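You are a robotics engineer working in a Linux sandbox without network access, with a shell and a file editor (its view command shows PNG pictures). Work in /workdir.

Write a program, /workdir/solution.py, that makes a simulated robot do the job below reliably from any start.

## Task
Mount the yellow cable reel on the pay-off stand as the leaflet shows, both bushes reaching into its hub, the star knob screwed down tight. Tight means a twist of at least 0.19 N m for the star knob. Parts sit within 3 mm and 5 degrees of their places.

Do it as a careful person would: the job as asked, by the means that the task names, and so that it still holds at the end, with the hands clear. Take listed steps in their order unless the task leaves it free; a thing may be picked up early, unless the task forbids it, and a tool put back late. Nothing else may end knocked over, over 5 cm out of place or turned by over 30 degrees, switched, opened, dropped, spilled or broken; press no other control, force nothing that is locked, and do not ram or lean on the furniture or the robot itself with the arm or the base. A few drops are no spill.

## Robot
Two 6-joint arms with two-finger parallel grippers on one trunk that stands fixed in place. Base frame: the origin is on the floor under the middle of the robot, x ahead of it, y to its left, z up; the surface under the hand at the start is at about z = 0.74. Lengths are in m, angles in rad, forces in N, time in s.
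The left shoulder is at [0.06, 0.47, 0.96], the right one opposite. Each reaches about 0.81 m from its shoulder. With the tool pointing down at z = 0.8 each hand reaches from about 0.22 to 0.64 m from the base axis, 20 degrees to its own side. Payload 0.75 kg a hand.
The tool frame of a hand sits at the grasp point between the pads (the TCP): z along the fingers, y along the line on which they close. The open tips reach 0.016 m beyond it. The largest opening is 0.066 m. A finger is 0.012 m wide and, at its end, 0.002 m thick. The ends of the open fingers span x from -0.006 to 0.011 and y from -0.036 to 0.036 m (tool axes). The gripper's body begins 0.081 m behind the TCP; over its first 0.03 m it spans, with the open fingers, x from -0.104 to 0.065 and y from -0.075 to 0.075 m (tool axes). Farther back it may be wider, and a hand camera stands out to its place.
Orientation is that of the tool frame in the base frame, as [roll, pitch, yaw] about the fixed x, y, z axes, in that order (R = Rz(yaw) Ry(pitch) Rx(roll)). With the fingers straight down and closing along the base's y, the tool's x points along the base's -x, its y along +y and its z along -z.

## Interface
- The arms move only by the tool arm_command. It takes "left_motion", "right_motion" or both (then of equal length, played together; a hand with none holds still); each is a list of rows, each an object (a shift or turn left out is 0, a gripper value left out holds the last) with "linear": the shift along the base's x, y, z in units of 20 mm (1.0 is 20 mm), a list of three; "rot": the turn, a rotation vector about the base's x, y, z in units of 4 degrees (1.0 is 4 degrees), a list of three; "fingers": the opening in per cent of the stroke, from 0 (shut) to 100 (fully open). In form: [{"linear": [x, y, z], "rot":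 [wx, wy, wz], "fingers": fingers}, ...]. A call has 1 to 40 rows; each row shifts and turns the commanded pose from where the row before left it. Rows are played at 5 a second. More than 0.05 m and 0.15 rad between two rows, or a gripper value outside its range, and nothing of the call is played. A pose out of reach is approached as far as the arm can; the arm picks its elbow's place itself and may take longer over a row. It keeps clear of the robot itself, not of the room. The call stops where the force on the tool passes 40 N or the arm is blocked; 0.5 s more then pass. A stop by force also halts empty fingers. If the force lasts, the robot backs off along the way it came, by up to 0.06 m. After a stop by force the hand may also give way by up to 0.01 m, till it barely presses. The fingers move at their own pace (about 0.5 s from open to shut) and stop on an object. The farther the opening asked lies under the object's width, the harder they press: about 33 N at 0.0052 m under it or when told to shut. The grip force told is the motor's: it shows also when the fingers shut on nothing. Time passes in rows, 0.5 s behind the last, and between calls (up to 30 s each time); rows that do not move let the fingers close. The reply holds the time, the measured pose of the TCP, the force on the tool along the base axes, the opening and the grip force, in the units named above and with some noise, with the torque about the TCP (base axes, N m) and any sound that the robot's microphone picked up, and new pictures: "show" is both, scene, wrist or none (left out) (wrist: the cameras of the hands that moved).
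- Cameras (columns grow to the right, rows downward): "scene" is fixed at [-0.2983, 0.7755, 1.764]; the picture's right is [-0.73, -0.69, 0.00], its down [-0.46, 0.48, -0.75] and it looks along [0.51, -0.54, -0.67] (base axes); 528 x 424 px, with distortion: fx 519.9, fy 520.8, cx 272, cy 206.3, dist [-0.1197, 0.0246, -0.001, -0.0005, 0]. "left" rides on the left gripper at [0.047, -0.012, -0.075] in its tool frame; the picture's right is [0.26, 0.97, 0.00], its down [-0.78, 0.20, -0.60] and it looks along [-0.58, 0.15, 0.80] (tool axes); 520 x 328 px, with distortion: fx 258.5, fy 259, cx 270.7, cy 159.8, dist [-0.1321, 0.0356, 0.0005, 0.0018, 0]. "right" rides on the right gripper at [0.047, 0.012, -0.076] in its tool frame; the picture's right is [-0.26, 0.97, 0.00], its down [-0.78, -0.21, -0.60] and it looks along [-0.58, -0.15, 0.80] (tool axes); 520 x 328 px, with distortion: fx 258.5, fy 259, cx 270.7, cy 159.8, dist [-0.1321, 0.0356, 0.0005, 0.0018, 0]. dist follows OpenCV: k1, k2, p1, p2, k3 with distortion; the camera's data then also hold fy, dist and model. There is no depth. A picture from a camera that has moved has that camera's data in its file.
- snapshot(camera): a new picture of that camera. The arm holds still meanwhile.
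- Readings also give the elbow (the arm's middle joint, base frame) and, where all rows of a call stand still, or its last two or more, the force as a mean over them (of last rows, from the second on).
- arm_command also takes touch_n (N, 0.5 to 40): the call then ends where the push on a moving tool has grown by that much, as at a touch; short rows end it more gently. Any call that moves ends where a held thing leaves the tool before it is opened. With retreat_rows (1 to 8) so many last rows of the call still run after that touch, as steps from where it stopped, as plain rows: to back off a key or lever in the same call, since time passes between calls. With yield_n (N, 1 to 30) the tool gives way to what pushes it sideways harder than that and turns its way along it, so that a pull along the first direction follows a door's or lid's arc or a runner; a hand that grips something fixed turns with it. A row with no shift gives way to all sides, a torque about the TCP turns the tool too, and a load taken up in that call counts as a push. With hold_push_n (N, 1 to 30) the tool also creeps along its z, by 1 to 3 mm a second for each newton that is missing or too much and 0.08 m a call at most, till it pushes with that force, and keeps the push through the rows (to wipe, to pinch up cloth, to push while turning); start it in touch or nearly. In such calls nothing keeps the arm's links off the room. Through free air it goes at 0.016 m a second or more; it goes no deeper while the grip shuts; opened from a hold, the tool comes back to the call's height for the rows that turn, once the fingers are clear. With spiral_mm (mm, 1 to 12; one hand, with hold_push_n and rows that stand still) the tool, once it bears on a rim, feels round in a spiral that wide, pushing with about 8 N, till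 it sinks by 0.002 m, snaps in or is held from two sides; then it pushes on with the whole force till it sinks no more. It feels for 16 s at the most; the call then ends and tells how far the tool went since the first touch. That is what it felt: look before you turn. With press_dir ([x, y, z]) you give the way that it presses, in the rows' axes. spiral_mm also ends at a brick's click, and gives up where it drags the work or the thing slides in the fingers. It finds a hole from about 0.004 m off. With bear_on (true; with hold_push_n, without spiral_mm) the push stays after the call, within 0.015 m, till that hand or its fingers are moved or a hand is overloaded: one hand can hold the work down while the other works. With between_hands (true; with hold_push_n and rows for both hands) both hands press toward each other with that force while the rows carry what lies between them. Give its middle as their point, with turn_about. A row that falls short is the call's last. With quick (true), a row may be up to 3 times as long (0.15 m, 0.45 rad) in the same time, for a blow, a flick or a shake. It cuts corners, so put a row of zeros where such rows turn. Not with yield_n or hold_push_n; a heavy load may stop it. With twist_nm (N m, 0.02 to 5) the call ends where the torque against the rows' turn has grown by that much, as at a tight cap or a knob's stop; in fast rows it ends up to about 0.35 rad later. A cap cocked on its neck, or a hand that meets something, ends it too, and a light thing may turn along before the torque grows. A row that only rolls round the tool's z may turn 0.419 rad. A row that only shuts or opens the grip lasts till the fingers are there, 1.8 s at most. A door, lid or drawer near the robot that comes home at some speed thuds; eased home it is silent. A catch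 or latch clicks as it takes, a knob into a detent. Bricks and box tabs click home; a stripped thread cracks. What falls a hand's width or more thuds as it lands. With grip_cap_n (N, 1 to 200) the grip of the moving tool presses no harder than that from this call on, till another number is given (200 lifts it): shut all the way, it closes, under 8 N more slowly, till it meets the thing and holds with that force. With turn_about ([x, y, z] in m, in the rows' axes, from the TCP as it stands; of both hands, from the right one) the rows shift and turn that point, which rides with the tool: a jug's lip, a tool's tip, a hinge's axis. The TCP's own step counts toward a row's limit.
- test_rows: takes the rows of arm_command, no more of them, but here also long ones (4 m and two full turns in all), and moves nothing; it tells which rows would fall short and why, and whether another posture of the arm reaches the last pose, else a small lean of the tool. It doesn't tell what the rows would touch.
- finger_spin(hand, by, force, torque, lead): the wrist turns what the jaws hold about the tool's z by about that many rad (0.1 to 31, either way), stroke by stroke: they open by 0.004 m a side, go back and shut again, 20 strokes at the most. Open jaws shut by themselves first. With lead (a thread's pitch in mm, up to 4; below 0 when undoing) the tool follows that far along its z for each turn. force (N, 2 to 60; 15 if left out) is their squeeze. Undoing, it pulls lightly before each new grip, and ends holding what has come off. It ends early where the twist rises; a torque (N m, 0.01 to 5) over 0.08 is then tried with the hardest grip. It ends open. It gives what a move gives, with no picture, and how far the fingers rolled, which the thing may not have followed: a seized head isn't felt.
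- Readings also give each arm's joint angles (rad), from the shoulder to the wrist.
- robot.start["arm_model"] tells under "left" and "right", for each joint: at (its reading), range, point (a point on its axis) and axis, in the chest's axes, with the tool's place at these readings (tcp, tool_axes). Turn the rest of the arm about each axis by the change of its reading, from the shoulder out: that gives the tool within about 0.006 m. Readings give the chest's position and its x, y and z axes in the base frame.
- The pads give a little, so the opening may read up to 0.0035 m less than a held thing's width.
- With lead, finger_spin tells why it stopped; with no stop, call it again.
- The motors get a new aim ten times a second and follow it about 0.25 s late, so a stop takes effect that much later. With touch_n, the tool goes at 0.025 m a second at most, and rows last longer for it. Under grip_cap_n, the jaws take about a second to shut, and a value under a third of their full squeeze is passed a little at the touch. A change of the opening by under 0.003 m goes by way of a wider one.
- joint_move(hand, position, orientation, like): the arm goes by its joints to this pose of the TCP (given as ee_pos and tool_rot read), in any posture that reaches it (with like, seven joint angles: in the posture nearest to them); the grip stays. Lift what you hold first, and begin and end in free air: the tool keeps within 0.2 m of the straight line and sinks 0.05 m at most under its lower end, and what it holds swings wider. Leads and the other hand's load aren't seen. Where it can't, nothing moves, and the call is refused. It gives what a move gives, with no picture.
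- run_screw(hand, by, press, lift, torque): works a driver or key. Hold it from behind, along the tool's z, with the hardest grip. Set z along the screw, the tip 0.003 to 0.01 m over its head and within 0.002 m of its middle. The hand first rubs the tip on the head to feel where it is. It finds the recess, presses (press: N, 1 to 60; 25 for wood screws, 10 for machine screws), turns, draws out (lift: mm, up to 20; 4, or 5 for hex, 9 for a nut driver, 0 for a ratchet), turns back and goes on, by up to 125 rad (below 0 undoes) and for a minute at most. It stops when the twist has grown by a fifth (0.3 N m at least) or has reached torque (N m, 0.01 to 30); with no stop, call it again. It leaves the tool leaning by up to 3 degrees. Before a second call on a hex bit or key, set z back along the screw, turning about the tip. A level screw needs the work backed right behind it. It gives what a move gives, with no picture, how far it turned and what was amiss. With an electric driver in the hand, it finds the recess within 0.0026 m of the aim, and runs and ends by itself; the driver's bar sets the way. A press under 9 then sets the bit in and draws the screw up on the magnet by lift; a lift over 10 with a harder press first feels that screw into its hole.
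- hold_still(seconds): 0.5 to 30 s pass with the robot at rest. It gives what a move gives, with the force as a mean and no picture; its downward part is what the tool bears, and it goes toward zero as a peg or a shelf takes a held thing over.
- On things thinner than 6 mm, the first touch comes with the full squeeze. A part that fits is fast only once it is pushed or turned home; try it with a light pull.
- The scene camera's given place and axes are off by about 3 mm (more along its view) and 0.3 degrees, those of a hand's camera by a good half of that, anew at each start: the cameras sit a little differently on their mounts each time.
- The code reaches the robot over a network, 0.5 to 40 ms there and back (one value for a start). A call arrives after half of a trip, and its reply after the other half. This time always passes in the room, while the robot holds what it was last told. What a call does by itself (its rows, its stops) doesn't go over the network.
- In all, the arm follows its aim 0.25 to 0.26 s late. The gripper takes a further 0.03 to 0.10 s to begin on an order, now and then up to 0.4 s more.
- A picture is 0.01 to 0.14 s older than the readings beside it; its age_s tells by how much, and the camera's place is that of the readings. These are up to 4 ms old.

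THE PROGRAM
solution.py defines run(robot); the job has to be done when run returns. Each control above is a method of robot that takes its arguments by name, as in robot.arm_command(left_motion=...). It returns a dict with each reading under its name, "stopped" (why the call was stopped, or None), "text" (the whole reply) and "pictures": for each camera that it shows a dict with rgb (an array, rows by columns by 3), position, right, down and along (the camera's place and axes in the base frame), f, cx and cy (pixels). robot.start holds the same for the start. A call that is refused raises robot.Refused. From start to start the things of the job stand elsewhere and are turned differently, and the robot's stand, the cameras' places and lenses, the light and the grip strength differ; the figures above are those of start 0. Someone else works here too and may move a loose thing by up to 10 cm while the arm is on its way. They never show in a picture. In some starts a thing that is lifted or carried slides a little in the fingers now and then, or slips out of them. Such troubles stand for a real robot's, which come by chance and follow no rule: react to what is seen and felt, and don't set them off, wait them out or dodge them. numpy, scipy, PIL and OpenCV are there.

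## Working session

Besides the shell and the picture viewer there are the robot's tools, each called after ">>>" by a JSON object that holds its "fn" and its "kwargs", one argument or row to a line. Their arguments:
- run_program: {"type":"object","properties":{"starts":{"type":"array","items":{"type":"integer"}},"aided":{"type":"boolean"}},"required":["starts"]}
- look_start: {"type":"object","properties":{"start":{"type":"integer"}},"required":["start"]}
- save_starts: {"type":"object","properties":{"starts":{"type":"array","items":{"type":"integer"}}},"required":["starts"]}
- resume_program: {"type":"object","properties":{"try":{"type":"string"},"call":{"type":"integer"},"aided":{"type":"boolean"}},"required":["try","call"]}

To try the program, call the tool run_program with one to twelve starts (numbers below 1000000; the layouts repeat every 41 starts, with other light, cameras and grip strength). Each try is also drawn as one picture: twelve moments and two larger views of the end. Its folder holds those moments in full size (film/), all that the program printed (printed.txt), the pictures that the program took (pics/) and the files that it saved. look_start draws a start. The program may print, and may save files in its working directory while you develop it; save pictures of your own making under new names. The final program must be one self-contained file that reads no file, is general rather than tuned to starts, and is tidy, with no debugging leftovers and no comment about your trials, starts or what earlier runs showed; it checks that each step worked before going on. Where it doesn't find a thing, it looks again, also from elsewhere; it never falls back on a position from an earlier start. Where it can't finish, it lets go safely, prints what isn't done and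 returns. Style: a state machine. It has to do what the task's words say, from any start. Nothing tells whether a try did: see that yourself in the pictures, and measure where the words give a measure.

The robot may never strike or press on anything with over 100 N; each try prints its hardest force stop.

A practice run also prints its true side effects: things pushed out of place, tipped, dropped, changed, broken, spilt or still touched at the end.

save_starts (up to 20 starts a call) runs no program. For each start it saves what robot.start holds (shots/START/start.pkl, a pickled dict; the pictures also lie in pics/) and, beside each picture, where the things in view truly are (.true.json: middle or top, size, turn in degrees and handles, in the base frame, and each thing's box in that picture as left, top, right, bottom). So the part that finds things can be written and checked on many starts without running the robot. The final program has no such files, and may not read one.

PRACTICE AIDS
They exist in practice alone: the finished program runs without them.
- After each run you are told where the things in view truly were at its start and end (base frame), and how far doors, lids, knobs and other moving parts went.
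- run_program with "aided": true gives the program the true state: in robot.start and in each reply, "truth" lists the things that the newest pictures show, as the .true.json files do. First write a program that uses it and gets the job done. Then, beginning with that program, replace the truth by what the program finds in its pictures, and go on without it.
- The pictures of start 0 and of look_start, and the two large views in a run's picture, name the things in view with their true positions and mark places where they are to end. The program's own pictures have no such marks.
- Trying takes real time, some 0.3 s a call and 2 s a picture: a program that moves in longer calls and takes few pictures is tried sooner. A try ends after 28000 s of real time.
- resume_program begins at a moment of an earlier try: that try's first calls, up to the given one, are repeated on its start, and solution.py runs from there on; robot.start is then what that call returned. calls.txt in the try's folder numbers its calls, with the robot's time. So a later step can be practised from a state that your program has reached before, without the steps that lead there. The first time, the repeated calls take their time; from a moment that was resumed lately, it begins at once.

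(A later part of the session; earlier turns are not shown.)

```bash
cd /workdir && cat src/50_arm.py src/60_plan.py
```

```text
# ---------------------------------------------------------------- arms

class Trouble(Exception):
    """A step did not come out as planned."""


class Chain:
    """The six joints of an arm, from the model that the robot gives."""

    def __init__(self, model, chest):
        self.used = [i for i, axis in enumerate(model["axis"]) if np.linalg.norm(axis) > 0.5]
        axes = np.array(model["axis"])[self.used] @ chest[:3, :3].T
        self.axes = axes / np.linalg.norm(axes, axis=1)[:, None]
        self.points = apply(chest, np.array(model["point"])[self.used])
        self.at = np.array(model["at"])[self.used]
        self.home = chest @ make_pose(model["tcp"], np.array(model["tool_axes"]).T)
        self.low, self.high = np.array(model["range"])[self.used].T
        self.shoulder = self.points[1]

    def forward(self, joints):
        """The tool's pose and the Jacobian (turn, then shift) at these joint angles."""
        turn, shift = np.eye(3), np.zeros(3)
        axes, points = np.empty((6, 3)), np.empty((6, 3))
        for i, change in enumerate(joints - self.at):
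            axes[i], points[i] = turn @ self.axes[i], turn @ self.points[i] + shift
            turn = turn @ rotation(self.axes[i] * change)
            shift = points[i] - turn @ self.points[i]
        pose = np.eye(4)
        pose[:3, :3], pose[:3, 3] = turn @ self.home[:3, :3], turn @ self.home[:3, 3] + shift
        return pose, np.vstack([axes.T, np.cross(axes, pose[:3, 3] - points).T])

    def solve(self, goal, joints):
        """Joint angles near the given ones that reach the goal, or None."""
        for _ in range(30):
            pose, jacobian = self.forward(joints)
            miss = step_between(pose, goal)
            if np.abs(miss).max() < 1e-6:
                return joints
            step = np.linalg.solve(jacobian.T @ jacobian + 1e-7 * np.eye(6), jacobian.T @ miss)
            joints = joints + step * min(1.0, 0.4 / np.abs(step).max())
            joints[2] = max(joints[2], ELBOW_STRAIGHT + 0.01)
        return None


ELBOW_STRAIGHT = 0.197
# Friction holds each joint back from its command by about this much.
DEAD_BAND = np.array([0.10, 0.75, 0.40, 0.12, 0.15, 0.14]) * DEG
# How far off the readings may be: joints, camera turn and shift, foot of the arm.
ERROR_SPREAD = np.r_[np.array([2, 1, 1, 3, 3, 2]) * DEG, [0.3 * DEG] * 3, [0.7 * MM] * 3, [3 * MM] * 3]
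FULL_OPENING = 66 * MM
ROW_TIME, ROW_SHIFT, ROW_TURN = 0.2, 0.049, 0.148
PATH_TURN = 0.13


def rows_for(step):
    """The fewest equal rows that make this turn and shift."""
    count = int(max(np.linalg.norm(step[:3]) / ROW_TURN, np.linalg.norm(step[3:]) / ROW_SHIFT)) + 1
    return [{"linear": (step[3:] / count / 0.02).tolist(), "rot": (step[:3] / count / (4 * DEG)).tolist()}] * count


def line(start, goal, speed):
    """Poses, one a row, that lead straight to the goal at about this speed (m/s)."""
    step = step_between(start, goal)
    count = int(max(np.linalg.norm(step[3:]) / (speed * ROW_TIME), np.linalg.norm(step[:3]) / PATH_TURN)) + 1
    return [nudged(start, step * (k + 1) / count) for k in range(count)]


def finger_row(opening):
    return {"fingers": 100 * min(opening / FULL_OPENING, 1.0)}


class HandView(View):
    """A picture from a hand, with the readings that go with it."""

    def __init__(self, picture, arm):
        super().__init__(picture, None, opening=arm.opening)
        self.arm, self.joints = arm, arm.joints
        self.place()

    def place(self):
        """Put the camera where the present calibration has it."""
        self.pose = self.arm.camera_at(self.joints, self.arm.errors)
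        self.tool = self.arm.tool_at(self.joints, self.arm.errors)

    def shift(self, correction):
        self.pose, self.tool = correction @ self.pose, correction @ self.tool


class Arm:
    """One arm. All poses are true ones: the readings corrected by the estimated errors."""

    def __init__(self, robot, side):
        self.robot, self.side = robot, side
        start = robot.start
        chest = make_pose(start["chest position"], np.array(start["chest axes"]).T)
        self.chain = Chain(start["arm_model"][side], chest)
        self.errors = np.zeros(len(ERROR_SPREAD))
        self.take(start)
        self.aim = self.joints
        self.told_mount = inverse(self.chain.forward(self.joints)[0]) @ camera_pose(start["pictures"][side])
        self.mount_information = np.eye(3) / (2 * MM) ** 2
        self.mount_shift = np.zeros(3)
        self.measure_mount(start["pictures"][side])
        # Where a part held over the spindle is seen to be, less where this arm has it.
        self.spindle_offset = np.zeros(3)

    def take(self, reply):
        """Store a reply's readings; the joints are refined from the finer tool pose."""
        roll, pitch, yaw = reply[self.side + "_tool_rot"]
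        axes = rotation(UP * yaw) @ rotation([0, pitch, 0]) @ rotation([roll, 0, 0])
        told = np.array(reply[self.side + "_joint angles"])[self.chain.used]
        self.joints = self.refined(told, make_pose(reply[self.side + "_ee_pos"], axes))
        self.opening = reply[self.side + "_gripper_width"]
        self.force = np.array(reply[self.side + "_ft_force"])
        self.torque = np.array(reply[self.side + "_torque"])
        self.stopped = reply["stopped"]

    def refined(self, joints, told_pose):
        pose, jacobian = self.chain.forward(joints)
        weight = np.array([0.3, 0.3, 0.3, 1, 1, 1])
        a, b = jacobian * weight[:, None], step_between(pose, told_pose) * weight
        return joints + np.linalg.solve(a.T @ a + 1e-4 * np.eye(6), a.T @ b)

    def tool_at(self, joints, errors):
        return nudged(self.chain.forward(joints + errors[:6])[0], np.r_[0, 0, 0, errors[12:]])

    def camera_at(self, joints, errors):
        mount = nudged(self.told_mount, errors[6:12] + np.r_[0, 0, 0, self.mount_shift])
        return self.tool_at(joints, errors) @ mount

    @property
    def pose(self):
        return self.tool_at(self.joints, self.errors)

    def joints_for(self, goal, near):
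        """The joint readings at which the tool is truly at the goal, or None."""
        joints = self.chain.solve(nudged(goal, np.r_[0, 0, 0, -self.errors[12:]]), near + self.errors[:6])
        return None if joints is None else joints - self.errors[:6]

    def bearing(self, point):
        offset = np.asarray(point)[:2] - self.chain.shoulder[:2]
        return np.arctan2(offset[1], offset[0])

    def radius(self, points):
        return level_distance(points, self.chain.shoulder)

    def reaches(self, goal, bend=25 * DEG):
        """Whether the goal is reached with a bent elbow and the wrist clear of its limits."""
        wrist = apply(goal, [0, 0, -0.2])
        if not 0.2 < np.linalg.norm(wrist - self.chain.shoulder) < 0.61:
            return False
        waist = self.bearing(wrist) * self.chain.axes[0, 2]
        roll = wrapped(yaw_of(goal) + np.pi - self.bearing(wrist))
        joints = self.joints_for(goal, np.array([waist, 0.4, 1.4, 0, 1.2, -roll * self.chain.axes[0, 2]]))
        return (joints is not None and joints[2] > ELBOW_STRAIGHT + bend and joints[4] > 0.3
                and abs(joints[3]) < 1.4 and np.all(joints > self.chain.low + 0.1)
                and np.all(joints < self.chain.high - 0.1))

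    def command(self, rows, **options):
        self.take(self.robot.arm_command(**{self.side + "_motion": rows}, **options))
        if self.stopped or "hold_push_n" in options:
            self.aim = self.joints

    def follow(self, path, rest=0, fingers=None, free=True, **options):
        """Play tool poses, one a row, leading each joint by its dead band.

        In free air a stop is a trouble, and what the arm misses is made up for in its next
        move; against something (free is False) neither holds.
        """
        start, joints, aim = self.joints, self.joints, self.aim
        lag, sense = np.clip(aim - joints, -DEAD_BAND, DEAD_BAND), np.zeros(6)
        rows = [] if fingers is None else [finger_row(fingers)]
        for goal in path:
            ahead = self.joints_for(goal, joints)
            if ahead is None:
                raise Trouble(f"the {self.side} hand cannot reach a pose on its way")
            sense = np.where(np.abs(ahead - joints) > 0.03 * DEG, np.sign(ahead - joints), sense)
            joints, before = ahead, self.chain.forward(aim)[0]
            aim = ahead + np.where(sense == 0, lag, sense * DEAD_BAND)
            rows += rows_for(step_between(before, self.chain.forward(aim)[0]))
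        rows += [{}] * rest
        for first in range(0, len(rows), 40):
            self.command(rows[first:first + 40], **options)
            if self.stopped and free:
                raise Trouble(f"the {self.side} arm was stopped: {self.stopped}")
            if self.stopped:
                return
        self.aim = aim
        if free:
            moved = self.joints - start
            lag = np.where(sense == 0, np.sign(moved), sense) * DEAD_BAND
            held_back = np.clip(aim - self.joints, -DEAD_BAND, DEAD_BAND)
            self.aim = self.joints + np.where(np.abs(moved) > 0.1 * DEG, lag, held_back)

    def move(self, goal, speed, **options):
        self.follow(line(self.pose, goal, speed), **options)

    def settle(self, goal, within, slack, held=np.eye(4), tries=5):
        """Correct until the tool, or the pose held in it, is within and slack of its goal.

        within counts sideways and slack in height. The shoulder and the elbow stick most,
        so they are left alone where the other joints will do.
        """
        allowed = np.r_[[1.2 * DEG] * 3, within, within, slack]
        weight = np.array([1, 1, 1, 3, 3, 1])
        for _ in range(tries):
            now = self.pose
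            miss = step_between(now @ held, goal @ held) / allowed
            if max(np.linalg.norm(miss[:3]), np.linalg.norm(miss[3:5]), abs(miss[5])) < 1:
                return
            jacobian = self.chain.forward(self.joints + self.errors[:6])[1]
            jacobian[3:] += np.cross(jacobian[:3].T, now[:3, :3] @ held[:3, 3]).T
            jacobian = jacobian / allowed[:, None]
            for used in ([0, 3, 4, 5], [0, 2, 3, 4, 5], [0, 1, 2, 3, 4, 5]):
                change = np.zeros(6)
                change[used] = np.linalg.lstsq(jacobian[:, used] * weight[:, None], miss * weight, rcond=None)[0]
                if np.abs(miss - jacobian @ change).max() < 0.6:
                    break
            self.follow([self.tool_at(self.joints + 0.8 * change, self.errors)], rest=1)

    def grip(self, opening, **options):
        self.command([finger_row(opening)], **options)

    def look(self):
        """A picture from this hand at rest."""
        reply = self.robot.arm_command(**{self.side + "_motion": [{}]}, show="wrist")
        self.take(reply)
        picture = reply["pictures"].get(self.side) or self.robot.snapshot(camera=self.side)["pictures"][self.side]
        if self.opening > FULL_OPENING - 2 * MM:
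            self.measure_mount(picture)
        return HandView(picture, self)

    def measure_mount(self, picture):
        """Find how the camera sits on its mount from the open fingers in its picture."""
        view = View(picture, nudged(self.told_mount, np.r_[0, 0, 0, self.mount_shift]))
        known = np.trace(self.mount_information) > 1e8
        spans = (2.5, 1.5) if known else (16, 10, 6, 3, 1.5)
        fit = align(view, Fingers(self.opening), np.eye(4), [1e-6] * 3 + [3 * MM] * 3, spans)
        if fit.support > 0.6:
            self.mount_information += fit.information[3:, 3:]
            self.mount_shift -= np.linalg.solve(self.mount_information, fit.information[3:, 3:] @ fit.position)



# ---------------------------------------------------------------- the parts and the room round them

FINGER_TIP, PAD_MIDDLE, PAD_EDGE = 16 * MM, 3.7 * MM, 8.4 * MM
# The gripper's rail, motor and two camera housings: lowest and highest corners in the tool frame.
HAND_BOXES = np.array([[(-35, -75, -111), (35, 75, -81)], [(-35, -35, -200), (40, 35, -111)],
                       [(-108, -26, -145), (-35, 26, -98)], [(30, -32, -100), (66, 32, -62)]]) * MM


class Part:
    """A part, how it is gripped and where it belongs; lengths are given in mm.

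    depth: how far behind their tips the fingers meet it; low: their lowest corner above its
    underside; width: their opening on it; opening: how wide they come; seat: the height of its
    underside when it is mounted.
    """

    def __init__(self, name, body, depth, low, width, opening, seat):
        self.name, self.body = name, body
        self.depth, self.low, self.width, self.opening, self.seat = (
            np.array([depth, low, width, opening, seat]) * MM)
        self.pose, self.mounted = None, False

    def grasp(self, place, yaw, lean, pad=PAD_MIDDLE):
        """The tool's pose that grips the part when its underside is at this place."""
        axes = tool_axes(yaw, lean)
        position = place - axes @ [pad, 0, FINGER_TIP - self.depth]
        low = self.low + (6 * MM * ramp(lean, 35 * DEG, 45 * DEG) if self.body is REEL else 0)
        position[2] = place[2] + low - (axes @ [PAD_EDGE, 0, FINGER_TIP])[2]
        return make_pose(position, axes)

    def backed_off(self, grasp):
        """The pose behind a grasp from which the hand's camera sees the whole part."""
        return grasp @ make_pose([0, 0, -35 * MM - 0.45 * self.body.radius])


def make_parts():
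    """The parts in the leaflet's order."""
    return [Part("cork disc", DISC, 4, 1.5, 54, 66, 20),
            Part("lower bush", NECK_UP_BUSH, 6, 11.5, 27, 46, 29),
            Part("reel", REEL, 10, 46, 37, 52, 39),
            Part("upper bush", NECK_DOWN_BUSH, 6, 12, 51, 66, 91),
            Part("spring", SPRING, 8, 6, 26.5, 46, 115),
            Part("star knob", KNOB, 8, 9, 45.5, 64, 138)]


def box_surface(low, high, spacing=12 * MM):
    ticks = [np.linspace(a, b, int((b - a) / spacing) + 2) for a, b in zip(low, high)]
    grid = np.stack(np.meshgrid(*ticks), -1).reshape(-1, 3)
    return grid[np.any(np.isclose(grid, low) | np.isclose(grid, high), 1)]


HAND_BODY = np.vstack([box_surface(*box) for box in HAND_BOXES])


def finger_points(opening):
    """Points on both fingers in the tool frame."""
    points = []
    for back in np.array([0, 4, 8, 14, 22, 32, 44, 56, 70, 82, 94]) * MM:
        taper = min(back, 62 * MM)
        for x in np.linspace(-1 * MM - 0.36 * taper, PAD_EDGE + 0.43 * taper, 3):
            for y in (opening / 2, opening / 2 + 2.8 * MM + 0.43 * back):
                points += [(x, y, FINGER_TIP - back), (x, -y, FINGER_TIP - back)]
    return np.array(points)


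class Room:
    """What stands on the table, as far as it is known."""

    def __init__(self, calibration, parts):
        self.calibration, self.parts = calibration, parts
        self.leaflet, self.table_top = None, None

    @property
    def stand(self):
        return self.calibration.stand

    @property
    def foot(self):
        return self.stand[:3, 3]

    def on_spindle(self, pose):
        return level_distance(pose[:3, 3], self.foot) < 12 * MM

    def distance(self, points, spare=None):
        """How far points are from everything on the table but the spared part."""
        gaps = [np.ones(points.shape[:-1])]
        if self.stand is not None:
            x, y, z = np.moveaxis(apply(inverse(self.stand), points), -1, 0)
            gaps += [outside(np.abs(x) - Stand.half, np.abs(y) - Stand.half, z - Stand.plate),
                     outside(np.hypot(x, y) - 30 * MM, z - Stand.collar),
                     outside(np.hypot(x, y) - 8 * MM, z - Stand.top)]
        for part in self.parts:
            if part.pose is not None and part is not spare:
                top = part.pose[2, 3] + part.body.height
                gaps.append(outside(level_distance(points, part.pose[:3, 3]) - part.body.radius,
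                                    points[..., 2] - top))
        if self.leaflet is not None:
            gaps.append(Leaflet.distance(apply(inverse(self.leaflet), points)))
        return np.min(gaps, 0)

    def clearance(self, arm, tool, opening, spare=None):
        """The gap round the fingers, the hand and the forearm; the last two get more room."""
        body, fingers = apply(tool, HAND_BODY), apply(tool, finger_points(opening))
        wrist = apply(tool, [0, 0, -0.2])
        forearm = np.linspace(wrist, (wrist + arm.chain.shoulder + 0.1 * UP) / 2, 12)
        return min(self.distance(body, spare).min() - 4 * MM, body[:, 2].min() - TABLE_Z - 4 * MM,
                   self.distance(forearm, spare).min() - 40 * MM, self.distance(fingers, spare).min())

    def take_in(self, views):
        """Find the loose parts in these pictures; returns those that were found."""
        for view in views:
            view.place()
        chart = Map(views)
        if self.leaflet is None:
            self.leaflet = chart.leaflet()
        self.table_top = chart.table_top() | (False if self.table_top is None else self.table_top)
        cells = level_grid(MAP_X, MAP_Y, 5 * MM)
        free = self.table_top & (level_distance(cells, self.foot) > 40 * MM)
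        if self.leaflet is not None:
            free &= Leaflet.distance(apply(inverse(self.leaflet), cells)) > 5 * MM
        found = []
        for part in sorted(self.parts, key=lambda part: -part.body.radius):
            pose = None if part.mounted else self.pick_out(chart, views, part.body, free)
            if pose is not None:
                part.pose = pose
                found.append(part)
                free &= level_distance(cells, pose[:3, 3]) > part.body.radius + 8 * MM
        return found

    def pick_out(self, chart, views, body, free):
        """The pose of a body whose colour and outline both show, or None."""
        rivals = [part.body for part in self.parts if part.body.material == body.material]
        for score, spot in chart.spots(body, free):
            if score < 0.35:
                break
            if np.abs(apply(inverse(self.stand), spot[:3, 3])[:2]).max() < Stand.half - 0.5 * body.radius:
                spot = raised(spot, Stand.plate)
            fits = {rival: confirm(views, rival, spot) for rival in rivals}
            pose, support = fits[body]
            if support > 0.6 and support == max(fit[1] for fit in fits.values()):
                return upright([*pose[:2, 3], spot[2, 3]], yaw_of(pose))
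        return None


# ---------------------------------------------------------------- planning

# The height at which things pass over the spindle.
CARRY = Stand.top + 18 * MM
LEANS = np.arange(0, 46, 5) * DEG
# Least elbow bend at the spindle and elsewhere, and least gap round the hand: first with ease.
Margins = namedtuple("Margins", "spindle_bend bend gap")
MARGINS = [Margins(48 * DEG, 36 * DEG, 3 * MM), Margins(38 * DEG, 24 * DEG, 0.5 * MM)]
Grip = namedtuple("Grip", "cost arm lean yaw")
# A part, its grip and, if it has to be put down for another grip, the place and yaw for that.
Plan = namedtuple("Plan", "part grip stop stop_yaw")


def best_grip(room, arm, part, pose, lean, margins, keyed=True):
    """The best grip at this lean on the part in this pose, or None."""
    place = pose[:3, 3]
    if arm.radius(place) > 0.61 + 0.2 * np.sin(lean):
        return None
    bearing = arm.bearing(place)
    turns = np.arange(-120, 121, 10) * DEG
    if keyed and part.body is KNOB:
        turns = knob_grip_turn(pose, bearing) + np.arange(-4, 5) * 30 * DEG
    options = []
    for turn in turns:
        tool = part.grasp(place, bearing + turn, lean)
        gap = min(room.clearance(arm, spot, part.opening, part) for spot in (tool, part.backed_off(tool)))
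        if gap > margins.gap:
            options.append((30 * MM / min(gap, 15 * MM) + abs(turn) / (40 * DEG) + lean / (10 * DEG), turn, tool))
    for cost, turn, tool in sorted(options, key=lambda option: option[0]):
        ways = (tool, part.backed_off(tool), raised(tool, max(TABLE_Z + CARRY - place[2], 0)))
        if all(arm.reaches(way, margins.bend) for way in ways):
            return Grip(cost, arm, lean, bearing + turn)
    return None


def knob_grip_turn(pose, yaw):
    """The least turn from this yaw at which the fingers lie flat on the knob's lobes."""
    return wrapped(yaw_of(pose) + 15 * DEG - yaw, 30 * DEG)


def cheapest(grips, count=3):
    """The cheapest of the first few grips that exist, or None."""
    return min(islice(filter(None, grips), count), key=lambda grip: grip.cost, default=None)


def mounting_grip(room, arm, part, pose, margins):
    """The best grip with which this arm can take the part and bring it onto the spindle."""
    def reaches_spindle(lean):
        tools = [part.grasp(room.foot + UP * height, arm.bearing(room.foot), lean)
                 for height in (CARRY, max(part.seat, 50 * MM))]
        return all(arm.reaches(tool, margins.spindle_bend) for tool in tools)

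    return cheapest(best_grip(room, arm, part, pose, lean, margins) for lean in LEANS if reaches_spindle(lean))


def free_places(room, part, arms):
    """Poses on the table where the part has room and these arms have it handy, the best first."""
    edge = cv2.distanceTransform(room.table_top.astype(np.uint8), cv2.DIST_L2, 5) * CELL
    places = level_grid(MAP_X, MAP_Y, 0.0)[::8, ::8][edge[::8, ::8] > 0.7 * part.body.radius + 15 * MM]
    gap = room.distance(places, part) - part.body.radius
    cost = sum((np.abs(arm.radius(places) - 0.45) / 0.15) ** 2 for arm in arms) + 40 * MM / np.clip(gap, MM, 0.05)
    return [upright(places[k]) for k in np.argsort(cost)[:24] if gap[k] > 8 * MM]


def direct_plan(room, arms, part, margins):
    """The plan by which one arm takes the part and mounts it, or None."""
    grip = cheapest(mounting_grip(room, arm, part, part.pose, margins) for arm in arms)
    return grip and Plan(part, grip, None, None)


def relay_plan(room, arms, part, margins):
    """The plan by which the part is first put down where it can be taken better, or None."""
    taker = min(arms, key=lambda arm: arm.radius(room.foot))
    for giver in sorted(arms, key=lambda arm: arm.radius(part.pose[:3, 3])):
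        takes = list(filter(None, (best_grip(room, giver, part, part.pose, lean, margins) for lean in LEANS)))
        for place in free_places(room, part, (giver, taker)) if takes else ():
            for take in sorted(takes, key=lambda grip: grip.cost):
                put = best_grip(room, giver, part, place, take.lean, margins, keyed=False)
                if put and mounting_grip(room, taker, part, place, margins):
                    return Plan(part, take, place[:3, 3], put.yaw)
                if put:
                    break
    return None


def shut_in(room, arms, reel):
    """The loose parts that no hand could take with ease once the reel is on the stand."""
    now, reel.pose = reel.pose, raised(room.stand, reel.seat)
    parts = [part for part in room.parts if not part.mounted and part is not reel and part.pose is not None
             and not any(best_grip(room, arm, part, part.pose, lean, MARGINS[0]) for lean in LEANS for arm in arms)]
    reel.pose = now
    return parts


def make_plan(room, arms, part):
    """How to go on with the part that is next; a part that it would shut in is moved first."""
    early = shut_in(room, arms, part) if part.body is REEL and not room.on_spindle(part.pose) else []
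    tries = [(relay_plan, other, margins) for other in early for margins in MARGINS]
    tries += [(kind, part, margins) for margins in MARGINS for kind in (direct_plan, relay_plan)]
    for kind, subject, margins in tries:
        plan = kind(room, arms, subject, margins)
        if plan:
            return plan
    raise Trouble(f"no hand can take the {part.name} where it lies")


def holding(held, place, yaw):
    """The tool's pose, heading for yaw, that holds a part upright with its underside at place."""
    return upright(place, yaw + np.pi - yaw_of(inverse(held))) @ inverse(held)


def viewpoint(arm, target, distance, turn, lean):
    """A tool pose, leaning no less than asked, that shows the target between the fingers."""
    for more in LEANS:
        axes = tool_axes(arm.bearing(target) + turn, lean + more)
        position = target - axes @ (np.array([-0.45, 0, 0.89]) * distance + [0.047, 0, -0.075])
        position[2] = max(position[2], TABLE_Z + CARRY + 20 * MM)
        if arm.reaches(make_pose(position, axes)):
            return make_pose(position, axes)
    return None


def swing(arm, start, goal, inward, speed):
    """Poses from start to goal round the arm's shoulder, drawn this far inward on the way."""
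    def polar(pose):
        bearing = arm.bearing(pose[:3, 3])
        turn = wrapped(yaw_of(pose) + np.pi - bearing)
        lean = rotation(-UP * (bearing + turn)) @ pose[:3, :3]
        return np.array([bearing, arm.radius(pose[:3, 3]), pose[2, 3], turn]), lean

    (first, first_lean), (last, last_lean) = polar(start), polar(goal)
    change, tilt = last - first, rotation_vector(last_lean @ first_lean.T)
    length = np.linalg.norm(change[:3] * [max(first[1], last[1]), 1, 1]) + inward
    count = int(max(length / (speed * ROW_TIME), np.hypot(change[0] + change[3], np.linalg.norm(tilt)) / PATH_TURN))
    path = []
    for share in np.linspace(0, 1, count + 2)[1:]:
        bearing, radius, height, turn = first + share * change
        position = arm.chain.shoulder + heading(bearing) * (radius - inward * np.sin(np.pi * share))
        axes = rotation(UP * (bearing + turn)) @ rotation(tilt * share) @ first_lean
        path.append(make_pose([*position[:2], height], axes))
    return path


def travel(room, arm, goal, part=None, held=None, speed=0.2):
    """Go up, across above everything, and down to the goal; an empty hand opens on the way."""
    def lifted(tool):
        underside = tool[2, 3] - 22 * MM if part is None else (tool @ held)[2, 3]
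        return raised(tool, max(TABLE_Z + CARRY - underside, 0))

    def gap(path):
        gaps = [room.clearance(arm, tool, FULL_OPENING, part) for tool in path]
        if part is not None:
            rim = ring(part.body.radius, 0.0, 16)[0]
            gaps += [room.distance(apply(tool @ held, rim), part).min() for tool in path]
        return min(*gaps, 10 * MM)

    if lifted(arm.pose)[2, 3] > arm.pose[2, 3] + 5 * MM:
        arm.move(lifted(arm.pose), 0.12)
    if part is None and arm.opening < FULL_OPENING - 2 * MM:
        arm.grip(FULL_OPENING)
    step = step_between(arm.pose, lifted(goal))
    if np.linalg.norm(step[3:]) > 5 * MM or np.linalg.norm(step[:3]) > 2 * DEG:
        ways = [swing(arm, arm.pose, lifted(goal), inward, speed) for inward in (0, 0.05, 0.1, 0.15)]
        arm.follow(max(ways, key=gap))
    if goal[2, 3] < lifted(goal)[2, 3] - 5 * MM:
        arm.move(goal, 0.12)


Strokes = namedtuple("Strokes", "arm lean half")


def knob_grasp(knob, strokes, centre, turn):
    """The grasp on the knob at a turn from the arm's bearing; an upright hand rolls on its axis."""
    yaw = strokes.arm.bearing(centre) + turn
    return knob.grasp(centre, yaw, strokes.lean, PAD_MIDDLE if strokes.lean else 0.0)


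def plan_strokes(room, arms, knob):
    """The arm, its lean and its stroke to either side for turning the knob: wide and upright."""
    options = [Strokes(arm, lean, half * DEG) for arm in sorted(arms, key=lambda arm: arm.radius(room.foot))
               for lean in LEANS for half in (120, 90, 75, 60, 45, 30)]
    for strokes in sorted(options, key=lambda strokes: 240 * DEG / strokes.half + strokes.lean / (10 * DEG)):
        tools = [knob_grasp(knob, strokes, room.foot + UP * (knob.seat + 5 * MM), turn)
                 for turn in np.linspace(-strokes.half, strokes.half, 9)]
        if all(strokes.arm.reaches(tool, 36 * DEG) and room.clearance(strokes.arm, tool, FULL_OPENING, knob) > 2 * MM
               for tool in tools):
            return strokes
    raise Trouble("no hand can turn the star knob")
```

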